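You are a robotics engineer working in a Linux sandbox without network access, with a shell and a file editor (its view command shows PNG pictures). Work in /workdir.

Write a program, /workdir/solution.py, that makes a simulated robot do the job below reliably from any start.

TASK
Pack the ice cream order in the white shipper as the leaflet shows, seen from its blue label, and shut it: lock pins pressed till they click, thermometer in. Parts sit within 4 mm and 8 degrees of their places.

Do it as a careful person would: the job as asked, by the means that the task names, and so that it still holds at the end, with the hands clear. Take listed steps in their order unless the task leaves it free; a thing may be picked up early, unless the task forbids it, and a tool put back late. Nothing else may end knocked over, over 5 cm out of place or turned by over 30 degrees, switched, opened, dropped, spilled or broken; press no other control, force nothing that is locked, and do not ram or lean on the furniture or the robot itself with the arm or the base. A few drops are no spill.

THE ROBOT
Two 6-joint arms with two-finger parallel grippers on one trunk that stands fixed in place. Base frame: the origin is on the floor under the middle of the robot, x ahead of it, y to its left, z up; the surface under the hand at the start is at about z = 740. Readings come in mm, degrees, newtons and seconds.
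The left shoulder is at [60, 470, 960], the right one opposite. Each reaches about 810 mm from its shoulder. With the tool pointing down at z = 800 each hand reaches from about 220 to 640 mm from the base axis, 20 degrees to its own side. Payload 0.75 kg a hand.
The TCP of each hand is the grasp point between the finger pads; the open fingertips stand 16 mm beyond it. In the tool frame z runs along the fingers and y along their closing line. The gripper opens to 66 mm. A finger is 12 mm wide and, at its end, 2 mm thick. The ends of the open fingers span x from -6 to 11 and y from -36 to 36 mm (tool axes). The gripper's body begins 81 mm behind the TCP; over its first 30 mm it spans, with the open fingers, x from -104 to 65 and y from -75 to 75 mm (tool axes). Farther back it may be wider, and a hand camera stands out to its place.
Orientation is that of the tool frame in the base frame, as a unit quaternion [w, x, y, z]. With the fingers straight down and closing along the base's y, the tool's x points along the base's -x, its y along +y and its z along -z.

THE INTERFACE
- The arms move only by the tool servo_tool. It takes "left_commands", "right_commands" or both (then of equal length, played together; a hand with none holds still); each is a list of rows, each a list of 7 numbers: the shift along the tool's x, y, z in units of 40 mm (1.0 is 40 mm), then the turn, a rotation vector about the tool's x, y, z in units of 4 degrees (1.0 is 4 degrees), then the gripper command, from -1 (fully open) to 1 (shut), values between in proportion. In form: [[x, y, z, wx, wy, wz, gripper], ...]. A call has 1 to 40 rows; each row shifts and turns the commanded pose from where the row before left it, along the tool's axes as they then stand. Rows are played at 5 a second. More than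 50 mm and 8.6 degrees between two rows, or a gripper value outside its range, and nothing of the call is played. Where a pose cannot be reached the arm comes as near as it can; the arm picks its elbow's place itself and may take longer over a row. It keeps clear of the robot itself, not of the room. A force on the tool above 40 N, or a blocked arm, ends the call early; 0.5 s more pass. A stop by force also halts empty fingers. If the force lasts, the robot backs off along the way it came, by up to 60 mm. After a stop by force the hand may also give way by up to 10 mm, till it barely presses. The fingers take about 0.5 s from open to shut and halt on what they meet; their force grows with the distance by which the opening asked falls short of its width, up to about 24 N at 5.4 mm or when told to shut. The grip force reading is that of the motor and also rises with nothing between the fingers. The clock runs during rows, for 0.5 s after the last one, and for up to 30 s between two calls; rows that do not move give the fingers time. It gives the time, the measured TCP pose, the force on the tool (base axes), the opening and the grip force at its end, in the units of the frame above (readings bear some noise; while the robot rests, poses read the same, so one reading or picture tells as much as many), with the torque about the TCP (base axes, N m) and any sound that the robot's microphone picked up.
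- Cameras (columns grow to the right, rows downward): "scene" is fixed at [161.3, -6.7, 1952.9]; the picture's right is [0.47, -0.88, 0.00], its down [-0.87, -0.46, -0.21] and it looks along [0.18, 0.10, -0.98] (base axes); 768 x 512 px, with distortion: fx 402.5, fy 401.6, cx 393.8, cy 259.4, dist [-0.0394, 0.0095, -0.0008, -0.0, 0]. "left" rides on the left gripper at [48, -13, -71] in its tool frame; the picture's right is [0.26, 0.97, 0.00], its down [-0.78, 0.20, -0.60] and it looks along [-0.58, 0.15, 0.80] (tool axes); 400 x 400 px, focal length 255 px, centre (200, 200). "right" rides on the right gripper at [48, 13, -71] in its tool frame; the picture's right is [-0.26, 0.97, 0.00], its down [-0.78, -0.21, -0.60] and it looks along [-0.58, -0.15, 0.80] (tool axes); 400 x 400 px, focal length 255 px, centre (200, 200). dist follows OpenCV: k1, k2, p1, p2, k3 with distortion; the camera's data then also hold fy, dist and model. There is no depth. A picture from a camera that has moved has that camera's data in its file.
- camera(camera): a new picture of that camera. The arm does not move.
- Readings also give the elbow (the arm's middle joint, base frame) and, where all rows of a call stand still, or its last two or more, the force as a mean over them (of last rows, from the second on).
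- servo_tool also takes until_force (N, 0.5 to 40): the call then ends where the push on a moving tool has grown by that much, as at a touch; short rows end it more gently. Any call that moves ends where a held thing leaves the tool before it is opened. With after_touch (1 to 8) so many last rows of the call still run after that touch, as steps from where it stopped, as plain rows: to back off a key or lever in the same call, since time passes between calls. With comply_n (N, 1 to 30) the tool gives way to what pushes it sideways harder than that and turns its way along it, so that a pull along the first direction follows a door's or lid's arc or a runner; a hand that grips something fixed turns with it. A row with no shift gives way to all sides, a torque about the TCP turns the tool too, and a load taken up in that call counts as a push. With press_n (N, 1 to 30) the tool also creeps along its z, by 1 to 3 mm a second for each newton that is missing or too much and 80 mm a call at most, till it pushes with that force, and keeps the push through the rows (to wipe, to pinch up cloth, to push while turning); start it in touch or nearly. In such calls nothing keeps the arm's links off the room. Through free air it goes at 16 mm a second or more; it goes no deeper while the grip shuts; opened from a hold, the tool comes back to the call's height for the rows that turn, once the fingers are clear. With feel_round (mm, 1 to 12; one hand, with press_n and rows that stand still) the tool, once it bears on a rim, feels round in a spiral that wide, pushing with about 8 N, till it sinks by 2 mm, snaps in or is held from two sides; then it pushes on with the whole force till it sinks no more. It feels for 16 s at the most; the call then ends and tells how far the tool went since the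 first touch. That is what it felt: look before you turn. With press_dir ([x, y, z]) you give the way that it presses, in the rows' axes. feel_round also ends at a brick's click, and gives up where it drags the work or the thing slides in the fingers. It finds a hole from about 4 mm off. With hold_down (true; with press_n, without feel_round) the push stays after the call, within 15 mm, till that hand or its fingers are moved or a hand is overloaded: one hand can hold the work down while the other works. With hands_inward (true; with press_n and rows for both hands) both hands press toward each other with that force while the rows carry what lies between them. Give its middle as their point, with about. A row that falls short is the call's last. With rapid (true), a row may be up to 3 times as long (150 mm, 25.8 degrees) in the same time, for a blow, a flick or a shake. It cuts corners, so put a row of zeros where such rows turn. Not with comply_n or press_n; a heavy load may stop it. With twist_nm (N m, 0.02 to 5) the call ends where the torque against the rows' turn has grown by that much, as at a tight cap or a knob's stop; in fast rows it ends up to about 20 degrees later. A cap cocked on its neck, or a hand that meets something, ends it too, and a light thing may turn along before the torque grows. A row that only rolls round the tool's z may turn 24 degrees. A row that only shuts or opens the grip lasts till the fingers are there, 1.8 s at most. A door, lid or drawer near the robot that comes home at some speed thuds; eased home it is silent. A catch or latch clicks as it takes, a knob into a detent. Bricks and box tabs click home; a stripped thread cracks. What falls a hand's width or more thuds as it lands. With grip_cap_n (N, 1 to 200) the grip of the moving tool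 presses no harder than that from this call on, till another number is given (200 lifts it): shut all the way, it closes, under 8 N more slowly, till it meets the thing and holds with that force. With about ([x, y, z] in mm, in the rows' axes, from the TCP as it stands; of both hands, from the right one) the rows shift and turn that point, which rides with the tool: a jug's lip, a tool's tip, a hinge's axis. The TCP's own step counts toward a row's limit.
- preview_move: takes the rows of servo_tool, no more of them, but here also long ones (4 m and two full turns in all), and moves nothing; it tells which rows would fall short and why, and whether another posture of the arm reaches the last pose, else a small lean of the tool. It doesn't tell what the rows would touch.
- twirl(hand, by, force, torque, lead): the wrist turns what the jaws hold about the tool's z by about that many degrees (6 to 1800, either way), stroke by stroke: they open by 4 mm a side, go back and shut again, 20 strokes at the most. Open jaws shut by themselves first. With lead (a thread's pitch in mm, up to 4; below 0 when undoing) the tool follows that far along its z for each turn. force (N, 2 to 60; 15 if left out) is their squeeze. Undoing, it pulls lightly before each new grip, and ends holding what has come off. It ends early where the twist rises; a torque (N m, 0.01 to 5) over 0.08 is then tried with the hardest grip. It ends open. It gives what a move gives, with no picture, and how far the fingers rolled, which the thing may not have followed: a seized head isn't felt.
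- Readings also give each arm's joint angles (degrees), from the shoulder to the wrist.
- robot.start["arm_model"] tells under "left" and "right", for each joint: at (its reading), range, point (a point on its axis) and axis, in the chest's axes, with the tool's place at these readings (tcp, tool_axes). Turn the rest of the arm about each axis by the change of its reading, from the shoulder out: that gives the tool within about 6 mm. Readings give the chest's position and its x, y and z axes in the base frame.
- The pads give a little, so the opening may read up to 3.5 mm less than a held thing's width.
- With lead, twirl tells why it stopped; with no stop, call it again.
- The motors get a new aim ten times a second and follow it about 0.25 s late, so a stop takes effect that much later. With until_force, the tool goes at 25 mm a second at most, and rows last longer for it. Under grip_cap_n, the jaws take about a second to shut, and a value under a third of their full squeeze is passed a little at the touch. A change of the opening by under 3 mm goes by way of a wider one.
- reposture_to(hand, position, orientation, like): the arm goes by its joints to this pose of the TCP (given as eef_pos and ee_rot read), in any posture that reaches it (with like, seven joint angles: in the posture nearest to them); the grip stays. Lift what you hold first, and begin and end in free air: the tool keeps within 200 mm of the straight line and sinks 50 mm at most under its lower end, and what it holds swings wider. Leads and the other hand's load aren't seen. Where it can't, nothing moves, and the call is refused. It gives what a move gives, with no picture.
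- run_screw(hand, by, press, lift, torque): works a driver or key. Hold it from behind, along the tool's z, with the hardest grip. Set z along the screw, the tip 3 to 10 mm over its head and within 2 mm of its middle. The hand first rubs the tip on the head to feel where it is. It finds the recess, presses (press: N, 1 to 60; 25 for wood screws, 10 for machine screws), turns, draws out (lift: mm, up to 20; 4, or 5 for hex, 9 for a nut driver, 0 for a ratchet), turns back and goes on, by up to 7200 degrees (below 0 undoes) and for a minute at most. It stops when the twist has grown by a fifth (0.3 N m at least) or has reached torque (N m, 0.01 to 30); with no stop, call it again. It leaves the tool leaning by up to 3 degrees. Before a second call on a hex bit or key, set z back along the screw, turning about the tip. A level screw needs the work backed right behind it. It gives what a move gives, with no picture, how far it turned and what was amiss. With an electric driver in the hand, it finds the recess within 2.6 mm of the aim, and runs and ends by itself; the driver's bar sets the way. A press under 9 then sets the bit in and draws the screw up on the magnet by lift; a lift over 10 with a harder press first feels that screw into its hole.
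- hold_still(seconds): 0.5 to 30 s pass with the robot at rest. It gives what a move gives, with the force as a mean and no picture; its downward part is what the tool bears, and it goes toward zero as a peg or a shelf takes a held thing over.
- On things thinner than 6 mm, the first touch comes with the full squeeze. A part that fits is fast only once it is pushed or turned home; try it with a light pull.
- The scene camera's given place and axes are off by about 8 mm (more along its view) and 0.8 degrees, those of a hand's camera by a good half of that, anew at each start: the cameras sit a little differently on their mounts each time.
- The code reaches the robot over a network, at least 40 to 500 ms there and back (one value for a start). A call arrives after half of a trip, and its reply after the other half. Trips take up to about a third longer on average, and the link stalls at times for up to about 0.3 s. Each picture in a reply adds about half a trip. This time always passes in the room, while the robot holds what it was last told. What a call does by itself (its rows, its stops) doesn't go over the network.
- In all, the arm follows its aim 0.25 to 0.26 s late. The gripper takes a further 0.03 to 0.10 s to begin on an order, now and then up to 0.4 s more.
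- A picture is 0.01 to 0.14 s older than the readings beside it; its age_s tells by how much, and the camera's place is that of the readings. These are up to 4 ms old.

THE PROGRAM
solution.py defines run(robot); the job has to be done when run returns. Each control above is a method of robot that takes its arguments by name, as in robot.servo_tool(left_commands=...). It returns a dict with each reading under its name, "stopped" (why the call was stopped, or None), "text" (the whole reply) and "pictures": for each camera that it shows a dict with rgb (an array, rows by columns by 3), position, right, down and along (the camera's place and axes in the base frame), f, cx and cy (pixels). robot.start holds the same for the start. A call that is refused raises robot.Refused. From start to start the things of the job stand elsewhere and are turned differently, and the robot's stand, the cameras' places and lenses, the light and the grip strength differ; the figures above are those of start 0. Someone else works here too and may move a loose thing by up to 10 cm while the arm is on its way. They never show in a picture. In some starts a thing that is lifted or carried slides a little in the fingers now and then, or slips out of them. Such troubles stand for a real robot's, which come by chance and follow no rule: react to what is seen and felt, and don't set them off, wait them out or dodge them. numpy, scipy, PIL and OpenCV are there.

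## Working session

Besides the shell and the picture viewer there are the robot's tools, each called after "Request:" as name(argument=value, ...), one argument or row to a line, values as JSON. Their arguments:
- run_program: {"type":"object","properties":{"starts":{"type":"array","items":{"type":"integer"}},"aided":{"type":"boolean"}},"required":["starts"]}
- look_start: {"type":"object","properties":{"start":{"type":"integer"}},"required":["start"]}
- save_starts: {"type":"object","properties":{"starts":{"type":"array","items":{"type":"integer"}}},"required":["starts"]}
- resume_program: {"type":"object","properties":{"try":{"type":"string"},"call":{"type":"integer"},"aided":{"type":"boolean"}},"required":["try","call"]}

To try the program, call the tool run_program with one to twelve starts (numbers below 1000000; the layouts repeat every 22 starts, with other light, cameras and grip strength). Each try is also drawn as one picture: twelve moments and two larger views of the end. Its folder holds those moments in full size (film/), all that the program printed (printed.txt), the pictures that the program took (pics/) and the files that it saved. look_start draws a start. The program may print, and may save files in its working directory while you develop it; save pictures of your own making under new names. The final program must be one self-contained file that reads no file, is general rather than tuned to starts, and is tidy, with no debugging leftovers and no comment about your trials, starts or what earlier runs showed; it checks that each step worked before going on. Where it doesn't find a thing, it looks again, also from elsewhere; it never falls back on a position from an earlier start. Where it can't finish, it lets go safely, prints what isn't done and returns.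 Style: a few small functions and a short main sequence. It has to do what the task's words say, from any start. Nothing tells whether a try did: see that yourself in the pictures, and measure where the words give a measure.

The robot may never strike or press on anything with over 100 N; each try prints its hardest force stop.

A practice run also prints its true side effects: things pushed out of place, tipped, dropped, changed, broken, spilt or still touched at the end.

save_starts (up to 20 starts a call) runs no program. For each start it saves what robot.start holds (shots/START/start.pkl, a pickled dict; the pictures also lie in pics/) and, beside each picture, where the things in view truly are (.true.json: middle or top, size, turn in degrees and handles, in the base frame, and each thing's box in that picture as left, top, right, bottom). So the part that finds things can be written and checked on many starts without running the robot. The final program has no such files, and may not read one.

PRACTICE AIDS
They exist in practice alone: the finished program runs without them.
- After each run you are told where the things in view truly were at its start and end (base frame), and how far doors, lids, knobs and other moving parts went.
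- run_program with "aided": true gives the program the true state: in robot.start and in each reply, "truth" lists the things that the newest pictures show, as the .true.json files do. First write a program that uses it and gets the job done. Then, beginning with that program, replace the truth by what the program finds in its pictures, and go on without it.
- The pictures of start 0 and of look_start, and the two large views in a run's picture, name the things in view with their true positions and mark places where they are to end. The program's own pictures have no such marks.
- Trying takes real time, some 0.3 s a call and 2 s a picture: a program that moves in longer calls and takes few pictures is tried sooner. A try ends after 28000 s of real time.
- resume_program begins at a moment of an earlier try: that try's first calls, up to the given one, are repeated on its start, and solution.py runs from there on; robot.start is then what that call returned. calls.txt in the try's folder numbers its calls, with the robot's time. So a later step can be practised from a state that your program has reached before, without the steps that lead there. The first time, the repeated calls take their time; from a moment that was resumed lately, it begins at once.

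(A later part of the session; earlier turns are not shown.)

```bash
cd /workdir && ls -la . src dev && wc -l src/*.py && cat build.sh
```

```text
.:
total 124
drwxr-xr-x  9 agent agent  4096 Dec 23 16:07 .
drwxr-xr-x 22 root  root   4096 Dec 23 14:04 ..
-rwxr-xr-x  1 agent agent   416 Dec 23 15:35 build.sh
drwxr-xr-x  2 agent agent  4096 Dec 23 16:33 dev
-rw-r--r--  1 agent agent   839 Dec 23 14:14 mont.py
drwxr-xr-x  2 agent agent  4096 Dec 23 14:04 pics
drwxr-xr-x 26 agent agent  4096 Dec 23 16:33 runs
drwxr-xr-x 42 agent agent  4096 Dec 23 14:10 shots
-rw-r--r--  1 agent agent 76781 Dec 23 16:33 solution.py
drwxr-xr-x  2 agent agent  4096 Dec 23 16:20 src
drwxr-xr-x  3 agent agent  4096 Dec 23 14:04 start0
drwxr-xr-x  2 agent agent  4096 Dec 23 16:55 tmp

dev:
total 136
drwxr-xr-x 2 agent agent 4096 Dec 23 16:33 .
drwxr-xr-x 9 agent agent 4096 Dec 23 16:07 ..
-rw-r--r-- 1 agent agent 1696 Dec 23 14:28 e1.py
-rw-r--r-- 1 agent agent 1098 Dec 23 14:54 e2.py
-rw-r--r-- 1 agent agent 1680 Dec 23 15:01 e3.py
-rw-r--r-- 1 agent agent  632 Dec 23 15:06 e4.py
-rw-r--r-- 1 agent agent 1586 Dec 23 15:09 e5.py
-rw-r--r-- 1 agent agent  190 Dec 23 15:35 ed.py
-rw-r--r-- 1 agent agent  893 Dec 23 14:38 f1.py
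-rw-r--r-- 1 agent agent  709 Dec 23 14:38 f2.py
-rw-r--r-- 1 agent agent 1004 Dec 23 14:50 f3.py
-rw-r--r-- 1 agent agent  651 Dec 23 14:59 f4.py
-rw-r--r-- 1 agent agent 2188 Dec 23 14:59 f5.py
-rw-r--r-- 1 agent agent 2278 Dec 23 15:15 f6.py
-rw-r--r-- 1 agent agent  537 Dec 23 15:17 f7.py
-rw-r--r-- 1 agent agent 6395 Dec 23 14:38 fit0.py
-rw-r--r-- 1 agent agent  805 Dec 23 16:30 held.py
-rw-r--r-- 1 agent agent 4635 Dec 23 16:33 hooks.py
-rw-r--r-- 1 agent agent  555 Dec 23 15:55 lay.py
-rw-r--r-- 1 agent agent 1886 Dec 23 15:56 load.py
-rw-r--r-- 1 agent agent 2893 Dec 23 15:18 models0.py
-rwxr-xr-x 1 agent agent  248 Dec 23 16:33 n.sh
-rw-r--r-- 1 agent agent  616 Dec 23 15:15 ortho.py
-rw-r--r-- 1 agent agent  907 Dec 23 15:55 replay.py
-rw-r--r-- 1 agent agent  493 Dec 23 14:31 show.py
-rw-r--r-- 1 agent agent 1610 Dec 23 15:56 t.py
-rw-r--r-- 1 agent agent  191 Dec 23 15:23 t2.py
-rw-r--r-- 1 agent agent  978 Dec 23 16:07 tfind.py
-rw-r--r-- 1 agent agent  403 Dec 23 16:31 tm.py
-rw-r--r-- 1 agent agent 1164 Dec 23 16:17 tth.py
-rw-r--r-- 1 agent agent 1087 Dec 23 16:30 v.py
-rw-r--r-- 1 agent agent 4029 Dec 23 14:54 xlib.py

src:
total 104
drwxr-xr-x 2 agent agent  4096 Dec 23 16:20 .
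drwxr-xr-x 9 agent agent  4096 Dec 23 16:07 ..
-rw-r--r-- 1 agent agent  4494 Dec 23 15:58 a_geometry.py
-rw-r--r-- 1 agent agent 10595 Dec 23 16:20 b_shapes.py
-rw-r--r-- 1 agent agent  3243 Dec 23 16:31 c_kinds.py
-rw-r--r-- 1 agent agent  3267 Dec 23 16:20 d_belief.py
-rw-r--r-- 1 agent agent 13945 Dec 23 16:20 e_vision.py
-rw-r--r-- 1 agent agent  6820 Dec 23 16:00 f_arm.py
-rw-r--r-- 1 agent agent  5787 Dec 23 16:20 g_world.py
-rw-r--r-- 1 agent agent  4853 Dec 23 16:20 h_moves.py
-rw-r--r-- 1 agent agent  7491 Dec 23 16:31 i_find.py
-rw-r--r-- 1 agent agent  4661 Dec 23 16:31 j_plan.py
-rw-r--r-- 1 agent agent  6282 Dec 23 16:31 k_skills.py
-rw-r--r-- 1 agent agent   683 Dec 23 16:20 z_main.py
  118 src/a_geometry.py
  214 src/b_shapes.py
   68 src/c_kinds.py
   83 src/d_belief.py
  257 src/e_vision.py
  143 src/f_arm.py
  117 src/g_world.py
  111 src/h_moves.py
  170 src/i_find.py
   86 src/j_plan.py
  164 src/k_skills.py
   22 src/z_main.py
 1553 total
#!/bin/bash
# ./build.sh        -> solution.py with development hooks (notes.txt, d/ snapshots)
# ./build.sh final  -> clean solution.py (lines ending in #D dropped)
cd /workdir
if [ "$1" = final ]; then cat src/*.py | grep -v '#D$' > solution.py; else cat src/*.py dev/hooks.py > solution.py; echo "RESUME = '$1'" >> solution.py; fi
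python -c "import ast;ast.parse(open('solution.py').read())" && wc -l solution.py
```

```bash
cd /workdir && cat src/a_geometry.py src/b_shapes.py src/c_kinds.py
```

```text
"""Packs the ice cream order into the shipper and shuts it.

One Kalman filter holds the errors of both arms and all cameras and the pose of every thing.
It is fed by fitting the things' known edges to the pictures. Each part is fetched, measured
in the hand, set into its seat and checked there. Lengths are in mm and angles in degrees.
"""
import itertools
from dataclasses import dataclass, field

import cv2
import numpy as np
from numpy.linalg import inv, norm
from scipy.spatial import cKDTree
from scipy.spatial.transform import Rotation

# ---------------------------------------------------------------- geometry

X, Y, Z = range(3)
BOTH = (1, -1)
TABLE = 740.0
RANDOM = np.random.default_rng(0)


class Trouble(Exception):
    """A step did not work out."""


def at(x=0.0, y=0.0, z=0.0):
    """The pose, or poses, of a shift."""
    shift = np.stack(np.broadcast_arrays(x, y, z), -1)
    pose = np.zeros(shift.shape[:-1] + (4, 4)) + np.eye(4)
    pose[..., :3, 3] = shift
    return pose


def about(axis, angle):
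    """The pose, or poses, of a turn about a coordinate axis."""
    angle, i, j = np.radians(angle), (axis + 1) % 3, (axis + 2) % 3
    pose = np.zeros(np.shape(angle) + (4, 4)) + np.eye(4)
    pose[..., i, i] = pose[..., j, j] = np.cos(angle)
    pose[..., j, i], pose[..., i, j] = np.sin(angle), -np.sin(angle)
    return pose


def to_pose(step):
    """The pose of a shift and a rotation vector."""
    pose = at(*step[:3])
    pose[:3, :3] = cv2.Rodrigues(np.radians(step[3:]))[0]
    return pose


def to_step(pose):
    turn = Rotation.from_matrix(pose[..., :3, :3]).as_rotvec(degrees=True)
    return np.concatenate([pose[..., :3, 3], turn], -1)


def carry(pose, points):
    """Points given in a frame, or in each of many frames, as seen from outside it."""
    moved = np.asarray(points, float) @ np.swapaxes(pose[..., :3, :3], -1, -2)
    return moved + (pose[..., None, :3, 3] if np.ndim(points) > 1 else pose[..., :3, 3])


def unit(vectors):
    return vectors / np.maximum(norm(vectors, axis=-1, keepdims=True), 1e-9)


def between(start, end, stride, swing=4.0):
    """Poses along the straight way after start, up to and with end."""
    step = to_step(inv(start) @ end)
    count = int(max(norm(step[:3]) / stride, norm(step[3:]) / swing)) + 1
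    return np.array([start @ to_pose(step * (k + 1) / count) for k in range(count)])


def grid(*axes):
    """All combinations of the values, one in each row."""
    return np.stack(np.meshgrid(*axes, indexing="ij"), -1).reshape(-1, len(axes)).astype(float)


# ---------------------------------------------------------------- the arms' kinematics

SHOULDER = np.array([60.0, 470.0, 960.0])
ELBOW, FOREARM, HAND = np.array([59.55, 0.0, 300.0]), 300.0, 199.7
JOINT_AXES = (Z, Y, Y, Z, Y, Z)
JOINT_LOW = np.array([-170, -90, 25, -150, 10, -172])
JOINT_HIGH = np.array([170, 68, 165, 150, 123, 172])


def link_frames(side, joints):
    """The frame after each joint; the last is the tool's. side is 1 on the left, else -1."""
    q = np.moveaxis(np.asarray(joints, float), -1, 0)
    steps = (at(*SHOULDER * [1, side, 1]) @ about(Z, -side * q[0]), about(Y, q[1]),
             at(*ELBOW) @ about(Y, q[2]), about(Z, -side * q[3]),
             at(z=FOREARM) @ about(Y, q[4]), about(Z, -side * q[5]) @ at(z=HAND))
    return list(itertools.accumulate(steps, np.matmul))


def tool_pose(side, joints):
    return link_frames(side, joints)[-1]


def solve_joints(side, poses):
    """Joint angles for tool poses, elbow up; NaN where a pose is too far."""
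    wrist = carry(poses, [0, 0, -HAND]) - SHOULDER * [1, side, 1]
    x, y, z = np.moveaxis(wrist, -1, 0)
    span, upper = norm(wrist, axis=-1), norm(ELBOW)
    with np.errstate(invalid="ignore"):
        rise = np.arccos((upper ** 2 + span ** 2 - FOREARM ** 2) / (2 * upper * span))
        bend = np.arccos((span ** 2 - upper ** 2 - FOREARM ** 2) / (2 * upper * FOREARM))
    crank = np.arctan2(ELBOW[X], ELBOW[Z])
    waist, shoulder, elbow = np.degrees(
        [np.arctan2(y, x), np.arctan2(np.hypot(x, y), z) - rise - crank, bend + crank])
    rest = about(Y, -shoulder - elbow) @ about(Z, -waist) @ poses
    roll, pitch, spin = np.degrees([np.arctan2(rest[..., Y, Z], rest[..., X, Z]),
                                    np.arccos(np.clip(rest[..., Z, Z], -1, 1)),
                                    np.arctan2(rest[..., Z, Y], -rest[..., Z, X])])
    return np.stack([-side * waist, shoulder, elbow, -side * roll, pitch, -side * spin], -1)


# ---------------------------------------------------------------- shapes

class Solid:
    """A convex body between two rings of corners, the lower one first."""

    def __init__(self, low, high, colour=None):
        low, high = np.array(low, float), np.array(high, float)
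        self.corners, self.colour = np.vstack([low, high]), colour
        ring = range(len(low))
        self.faces = [np.array([low[i - 1], low[i], high[i], high[i - 1]]) for i in ring]
        self.faces += [low, high]
        anchors = np.array([face[0] for face in self.faces])
        normals = unit(np.array([np.cross(f[1] - f[0], f[2] - f[1]) for f in self.faces]))
        normals *= np.sign(((anchors - self.corners.mean(0)) * normals).sum(1))[:, None]
        self.planes = np.c_[normals, -(normals * anchors).sum(1)]
        self.edges = [(low[i - 1], low[i], normals[i], normals[-2]) for i in ring]
        self.edges += [(high[i - 1], high[i], normals[i], normals[-1]) for i in ring]
        self.edges += [(low[i], high[i], normals[i], normals[(i + 1) % len(low)]) for i in ring]

    def skin(self, count):
        """Random points of the surface with their normals, and the area each stands for."""
        parts = np.array([(face[0], a - face[0], b - face[0], plane[:3])
                          for face, plane in zip(self.faces, self.planes)
                          for a, b in zip(face[1:], face[2:])])
        areas = norm(np.cross(parts[:, 1], parts[:, 2]), axis=1) / 2
        parts = parts[RANDOM.choice(len(parts), count, p=areas / areas.sum())]
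        a, b = np.sort(RANDOM.random((2, count, 1)), 0)
        return parts[:, 0] + a * parts[:, 1] + (b - a) * parts[:, 2], parts[:, 3], areas.sum() / count


def block(x0, x1, y0, y1, z0, z1, colour=None, bevel=0.0):
    (x0, x1), (y0, y1) = sorted((x0, x1)), sorted((y0, y1))
    return Solid(*([(x0 + b, y0 + b, z), (x1 - b, y0 + b, z), (x1 - b, y1 - b, z), (x0 + b, y1 - b, z)]
                   for z, b in ((z0, 0), (z1, bevel))), colour)


def circle(x, y, z, radius, count=24):
    return carry(at(x, y, z) @ about(Z, np.arange(count) * 360 / count), [radius * 1.005, 0, 0])


def drum(z0, z1, r0, r1, colour=None, x=0, y=0):
    return Solid(circle(x, y, z0, r0), circle(x, y, z1, r1), colour)


def lines(*points, facing=(0, 0, 1)):
    """Edges drawn on a surface."""
    return [(a, b, facing, facing) for a, b in zip(points, points[1:])]


def hole(x, y, z, radius):
    ring = circle(x, y, z, radius)
    return lines(*ring, ring[0])


class Shape:
    """Convex solids and drawn edges, with points spread along the edges and over the skin."""

    def __init__(self, solids, marks=(), outlined=True):
        self.solids = solids
        self.planes = np.vstack([solid.planes for solid in solids]).astype(np.float32)
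        self.firsts = np.cumsum([0] + [len(solid.planes) for solid in solids[:-1]])
        self.corners = np.vstack([solid.corners for solid in solids])
        self.low, self.high = self.corners.min(0), self.corners.max(0)
        self.middle = (self.low + self.high) / 2
        self.bulk = max((solid.corners for solid in solids), key=lambda corners: np.ptp(corners, 0).prod()).mean(0)
        self.radius = norm(self.corners - self.middle, axis=1).max()
        self._spread_edges([edge for solid in solids for edge in solid.edges if outlined], list(marks))
        self._spread_skin()

    def _spread_edges(self, edges, marks):
        drawn = np.arange(len(edges) + len(marks)) >= len(edges)
        edges = np.array(edges + marks, float)
        lengths = norm(edges[:, 1] - edges[:, 0], axis=1)
        counts = np.ceil(lengths / np.clip(self.radius / 40, 1.5, 3)).astype(int)
        along = np.concatenate([(np.arange(n) + 0.5) / n for n in counts])[:, None]
        start, end, one, other = np.moveaxis(np.repeat(edges, counts, 0), 1, 0)
        points, drawn = start + (end - start) * along, np.repeat(drawn, counts)
        left, right, ahead = (self.distance(points + 0.05 * way) < 0
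                              for way in (one - other, other - one, one + other))
        sharp = drawn | ((one * other).sum(1) < 0.8)
        real = drawn | ~ahead & ((left == right) | ~sharp)
        self.points, self.tangents = points[real], unit(end - start)[real]
        self.sides, self.sharp = np.stack([one, other], 1)[real], sharp[real]
        self.lengths = np.repeat(lengths / counts, counts)[real]
        self.ranks = np.arange(real.sum()) * 0.618034 % 1

    def _spread_skin(self):
        parts = [(point, normal, solid.colour or "", area) for solid in self.solids
                 for points, normals, area in [solid.skin(400)]
                 for point, normal, free in zip(points, normals, self.distance(points + normals / 10))
                 if free > 0]
        points, normals, colours, areas = map(np.array, zip(*parts))
        order = np.argsort(RANDOM.exponential(size=len(areas)) / areas)
        chosen = np.concatenate([order[colours[order] == colour][:160] for colour in np.unique(colours)])
        self.skin, self.skin_normals, self.skin_colours = points[chosen], normals[chosen], colours[chosen]

    def distance(self, points):
        """How far points lie outside, at the least; below zero inside."""
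        beyond = points @ self.planes[:, :3].T + self.planes[:, 3]
        return np.maximum.reduceat(beyond, self.firsts, -1).min(-1)

    def hides(self, eye, points, margin):
        """Which points the shape, grown by the margin, hides from the eye."""
        hidden = np.zeros(len(points), bool)
        rays, centre = points - eye, self.middle - eye
        near = centre @ centre - (unit(rays) @ centre) ** 2 < (self.radius + 3) ** 2
        if near.any():
            slope = rays[near].astype(np.float32) @ self.planes[:, :3].T + np.float32(1e-6)
            cut = (margin - self.planes @ np.r_[eye, 1]).astype(np.float32) / slope
            enter = np.maximum.reduceat(np.where(slope < 0, cut, 0), self.firsts, 1)
            leave = np.minimum.reduceat(np.where(slope > 0, cut, 1), self.firsts, 1)
            hidden[near] = (enter < leave).any(1)
        return hidden


def shipper_shape():
    solids = [block(-150, 150, -117, 117, 0, 18, "white"), block(-80, 80, -117.1, -117, 28, 68)]
    marks = []
    for s in BOTH:
        solids += [block(132 * s, 150 * s, -117, 117, 18, 85, "white"),
                   block(-132, 132, 99 * s, 117 * s, 18, 85, "white"),
                   block(99 * s, 111 * s, -78, 78, 18, 46, "white"),
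                   block(-99, 99, 66 * s, 78 * s, 18, 46, "white"),
                   block(150 * s, 188 * s, -20, 20, 68, 85, "blue")]
        marks += hole(169 * s, 0, 85, 4.25)
        for t in BOTH:
            solids += [block(77 * s, 132 * s, 78 * t, 99 * t, 18, 92, "white"),
                       block(77 * s, 132 * s, 78 * t, 99 * t, 92, 97, "white", bevel=3.3)]
            marks += lines((99 * s, 2.6 * t, 20), (99 * s, 2.6 * t, 43), facing=(-s, 0, 0))
            for x in (30.4 * t, 35.6 * t):
                marks += lines((x, 66 * s, 20), (x, 66 * s, 43), facing=(0, -s, 0))
    return Shape(solids, marks)


LABEL = Shape([block(-80, 80, -118.5, -118, 28, 68, "blue")])


def lid_shape():
    solids = [block(-150, 150, -117, 117, 0, 36, "white"), block(-45, 45, -22, 22, 36, 56, "blue")]
    solids += [block(150 * s, 188 * s, -20, 20, 0, 12, "blue") for s in BOTH]
    return Shape(solids, hole(0, 0, 56, 3.5) + hole(169, 0, 12, 5.6) + hole(-169, 0, 12, 5.6))


def tray_solids(x0, x1, y0, y1, wall=3.5):
    return [block(x0, x1, y0, y1, 0, 8, "dark"),
            block(x0, x0 + wall, y0, y1, 8, 16.3), block(x1 - wall, x1, y0, y1, 8, 16.3),
            block(x0 + wall, x1 - wall, y0, y0 + wall, 8, 16.3),
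            block(x0 + wall, x1 - wall, y1 - wall, y1, 8, 16.3)]


RACK_SLOTS = [at(-20, 22, 8), at(-98, -20, 8), at(58, -20, 8)]
PIN_SOCKETS = [(106, 23, 36), (151, -19, 36)]
DIAL_SOCKET = (-152, 25, 54)
TRAY_SLOTS = [at(83.3, y, 8) for y in (75, 25, -25, -75)]


def rack_shape():
    solids, marks = tray_solids(-180, 180, -47.5, 47.5), []
    for slot, half in zip(RACK_SLOTS, (60, 50, 50)):
        x, y = slot[:2, 3]
        solids += [block(x - half, x + half, y + 2.5 * s, y + 6.3 * s, 8, 17) for s in BOTH]
    for x, y, top in PIN_SOCKETS + [DIAL_SOCKET]:
        solids.append(drum(8, top, 8, 8, x=x, y=y))
        marks += hole(x, y, top, 3.1 if top == DIAL_SOCKET[Z] else 4.2)
    return Shape(solids, marks)


def divider_shape(half, slots, slotted):
    """A card with slots that run through the given range of heights."""
    cuts = [-half] + [x + 2.6 * s for x in slots for s in (-1, 1)] + [half]
    whole = (20, 40) if slotted[0] == 0 else (0, 20)
    return Shape([block(-half, half, -2, 2, *whole, "card")]
                 + [block(a, b, -2, 2, *slotted, "card") for a, b in zip(cuts[::2], cuts[1::2])])


FINGERTIP = np.array([3.65, 0.0, 15.9])


def finger_ring(s, back, width):
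    """A finger's cross-section, so far back from its tip, in the tool's frame."""
    far, near = -1.31 - 0.359 * back, 8.62 + 0.204 * back
    inner, outer = s * (width / 2 - 0.05 + 0.1 * back), s * (width / 2 + 1.53 + 0.435 * back)
    return [(x, y, FINGERTIP[Z] - back) for x, y in ((far, inner), (near, inner), (near, outer), (far, outer))]


def fingers_shape(width):
    """Both fingers with the edges that their own camera sees."""
    solids, marks = [], []
    for s in BOTH:
        tip = finger_ring(s, 0, width)
        solids.append(Solid(finger_ring(s, 55, width), tip, "dark"))
        marks += lines(finger_ring(s, 55, width)[0], tip[0], tip[1], facing=(1, 0, 0))
        marks += lines(tip[2], finger_ring(s, 40, width)[2], facing=(1, 0, 0))
    return Shape(solids, marks, outlined=False)


def finger_points(width):
    rings = np.array([finger_ring(s, back, width) for s in BOTH for back in (0, 3, 7, 12, 18, 26, 36, 48, 64, 85)])
    return np.vstack([*rings, rings[:, :2].mean(1), rings[:, 2:].mean(1)])


def joined(parts):
    """One shape made of several, each given with its pose."""
    return Shape([Solid(*np.split(carry(pose, solid.corners), 2), solid.colour)
                  for shape, pose in parts for solid in shape.solids])


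FINGERS = {s: Shape([Solid(finger_ring(s, 80, 0), finger_ring(s, 0, 0))]) for s in BOTH}
PALM = Shape([block(-104, 65, -75, 75, -135, -81)])
PALM_POINTS = np.vstack([grid(np.linspace(-104, 65, 8), np.linspace(-75, 75, 7), [-81]), grid([52], [-15, 15], [-69])])
LINKS = {1: Shape([block(-35, 85, -50, 50, 0, 335)]), 2: Shape([block(-35, 35, -45, 45, -30, 330)]),
         4: Shape([block(-35, 35, -40, 40, -30, 70)])}


# ---------------------------------------------------------------- kinds of things

@dataclass
class Grasp:
    """The tool's pose in a thing's frame, the width held, the opening to come with, and a cost."""
    pose: np.ndarray
    width: float
    opening: float
    cost: float


def grasps(spot, beyond, width, opening, pitches, rolls=(0,), yaws=(0,), cost=0.0):
    """Grasps from above whose fingertips reach a little beyond a spot, at several leans."""
    return [Grasp(at(*spot) @ about(Z, yaw) @ about(X, roll) @ about(Y, 180 - pitch)
                  @ at(*[0, 0, beyond] - FINGERTIP), width, opening, cost + (roll / 3) ** 2)
            for pitch in pitches for roll in rolls for yaw in yaws]


@dataclass(eq=False)
class Kind:
    """spins are the turns that leave it the same; stances are the ways it can rest on a surface."""
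    shape: Shape
    spins: tuple = (0,)
    grasps: list = field(default_factory=list)
    stances: tuple = (np.eye(4),)
    sockets: tuple = ()
    entry: tuple = ()
    trust: float = 0.7


ROUND = tuple(range(0, 360, 15))
LEANS = (-50, -40, -30, -20, -10, 0, 10, 20, 30, 40, 45, 50)
ALL_LEANS = (-140, -135, -130, -90, -45, *LEANS, 90, 130, 135, 140, 180)


def cup_kind(colour):
    return Kind(Shape([drum(0, 44, 22.5, 26, colour), drum(44, 52, 27, 27, colour)]), ROUND,
                grasps((0, 0, 46), 7, 54, 66, LEANS), (np.eye(4), at(-26, 0, 22.4) @ about(Y, 84.2)))


def divider_kind(half, slots, slotted, hold):
    """A divider goes in with one end first; that end is butted against its groove before the other comes down."""
    slant = about(Y, np.degrees(5 / half))
    entry = (at(z=36), at(-2, 0, 35) @ slant, at(-2, 0, 28) @ slant, at(2.5, 0, 28) @ slant, at(2, 0, 18))
    return Kind(divider_shape(half, slots, slotted), (0, 180), grasps((hold, 0, 30), 8, 4, 24, LEANS[3:10]), entry=entry)


SHIPPER = Kind(shipper_shape(), grasps=[
    grasp for s in BOTH for grasp in grasps((0, 108 * s, 72), 10, 18, 44, LEANS[4:9], yaws=(0, 180))
    + grasps((141 * s, 48, 72), 10, 18, 44, LEANS[4:9], yaws=(90, 270), cost=1)
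    + grasps((141 * s, -48, 72), 10, 18, 44, LEANS[4:9], yaws=(90, 270), cost=1)])
LID = Kind(lid_shape(), (0, 180), grasps((0, 0, 47), 6, 44, 66, LEANS[3:9]))
RACK = Kind(rack_shape(), trust=0.1)
TRAY = Kind(Shape(tray_solids(-166.5, 166.5, -111.7, 111.7)), trust=0.05)
LONG = divider_kind(104, (-33, 33), (20, 40), 0)
SHORT = divider_kind(71, (0,), (0, 20), -26)
CUPS = {"strawberry": cup_kind("pink"), "chocolate": cup_kind("brown"), "pistachio": cup_kind("green")}
BRICK = Kind(Shape([block(-75, 75, -9, 9, 0, 82, "ice")]), (0, 180),
             grasps((0, 0, 76), 6, 18, 40, LEANS[3:], rolls=(-8, -4, 0, 4, 8)))
PIN = Kind(Shape([drum(0, 26, 3.6, 3.6, "red"), drum(26, 47, 10, 10, "red")]), ROUND,
           grasps((0, 0, 37), 5, 20, 44, ALL_LEANS),
           (np.eye(4), at(-36, 0, 10) @ about(Y, 90), at(z=47) @ about(Y, 180)),
           tuple(at(x, y, top - 26) for x, y, top in PIN_SOCKETS))
THERMOMETER = Kind(Shape([drum(0, 45, 2.5, 2.5), drum(45, 59.5, 19, 19)]), ROUND,
                   grasps((0, 0, 52), 5, 38, 58, ALL_LEANS),
                   (at(-52, 0, 19) @ about(Y, 90), at(z=59.5) @ about(Y, 180)), (at(*DIAL_SOCKET) @ at(z=-45),))
```

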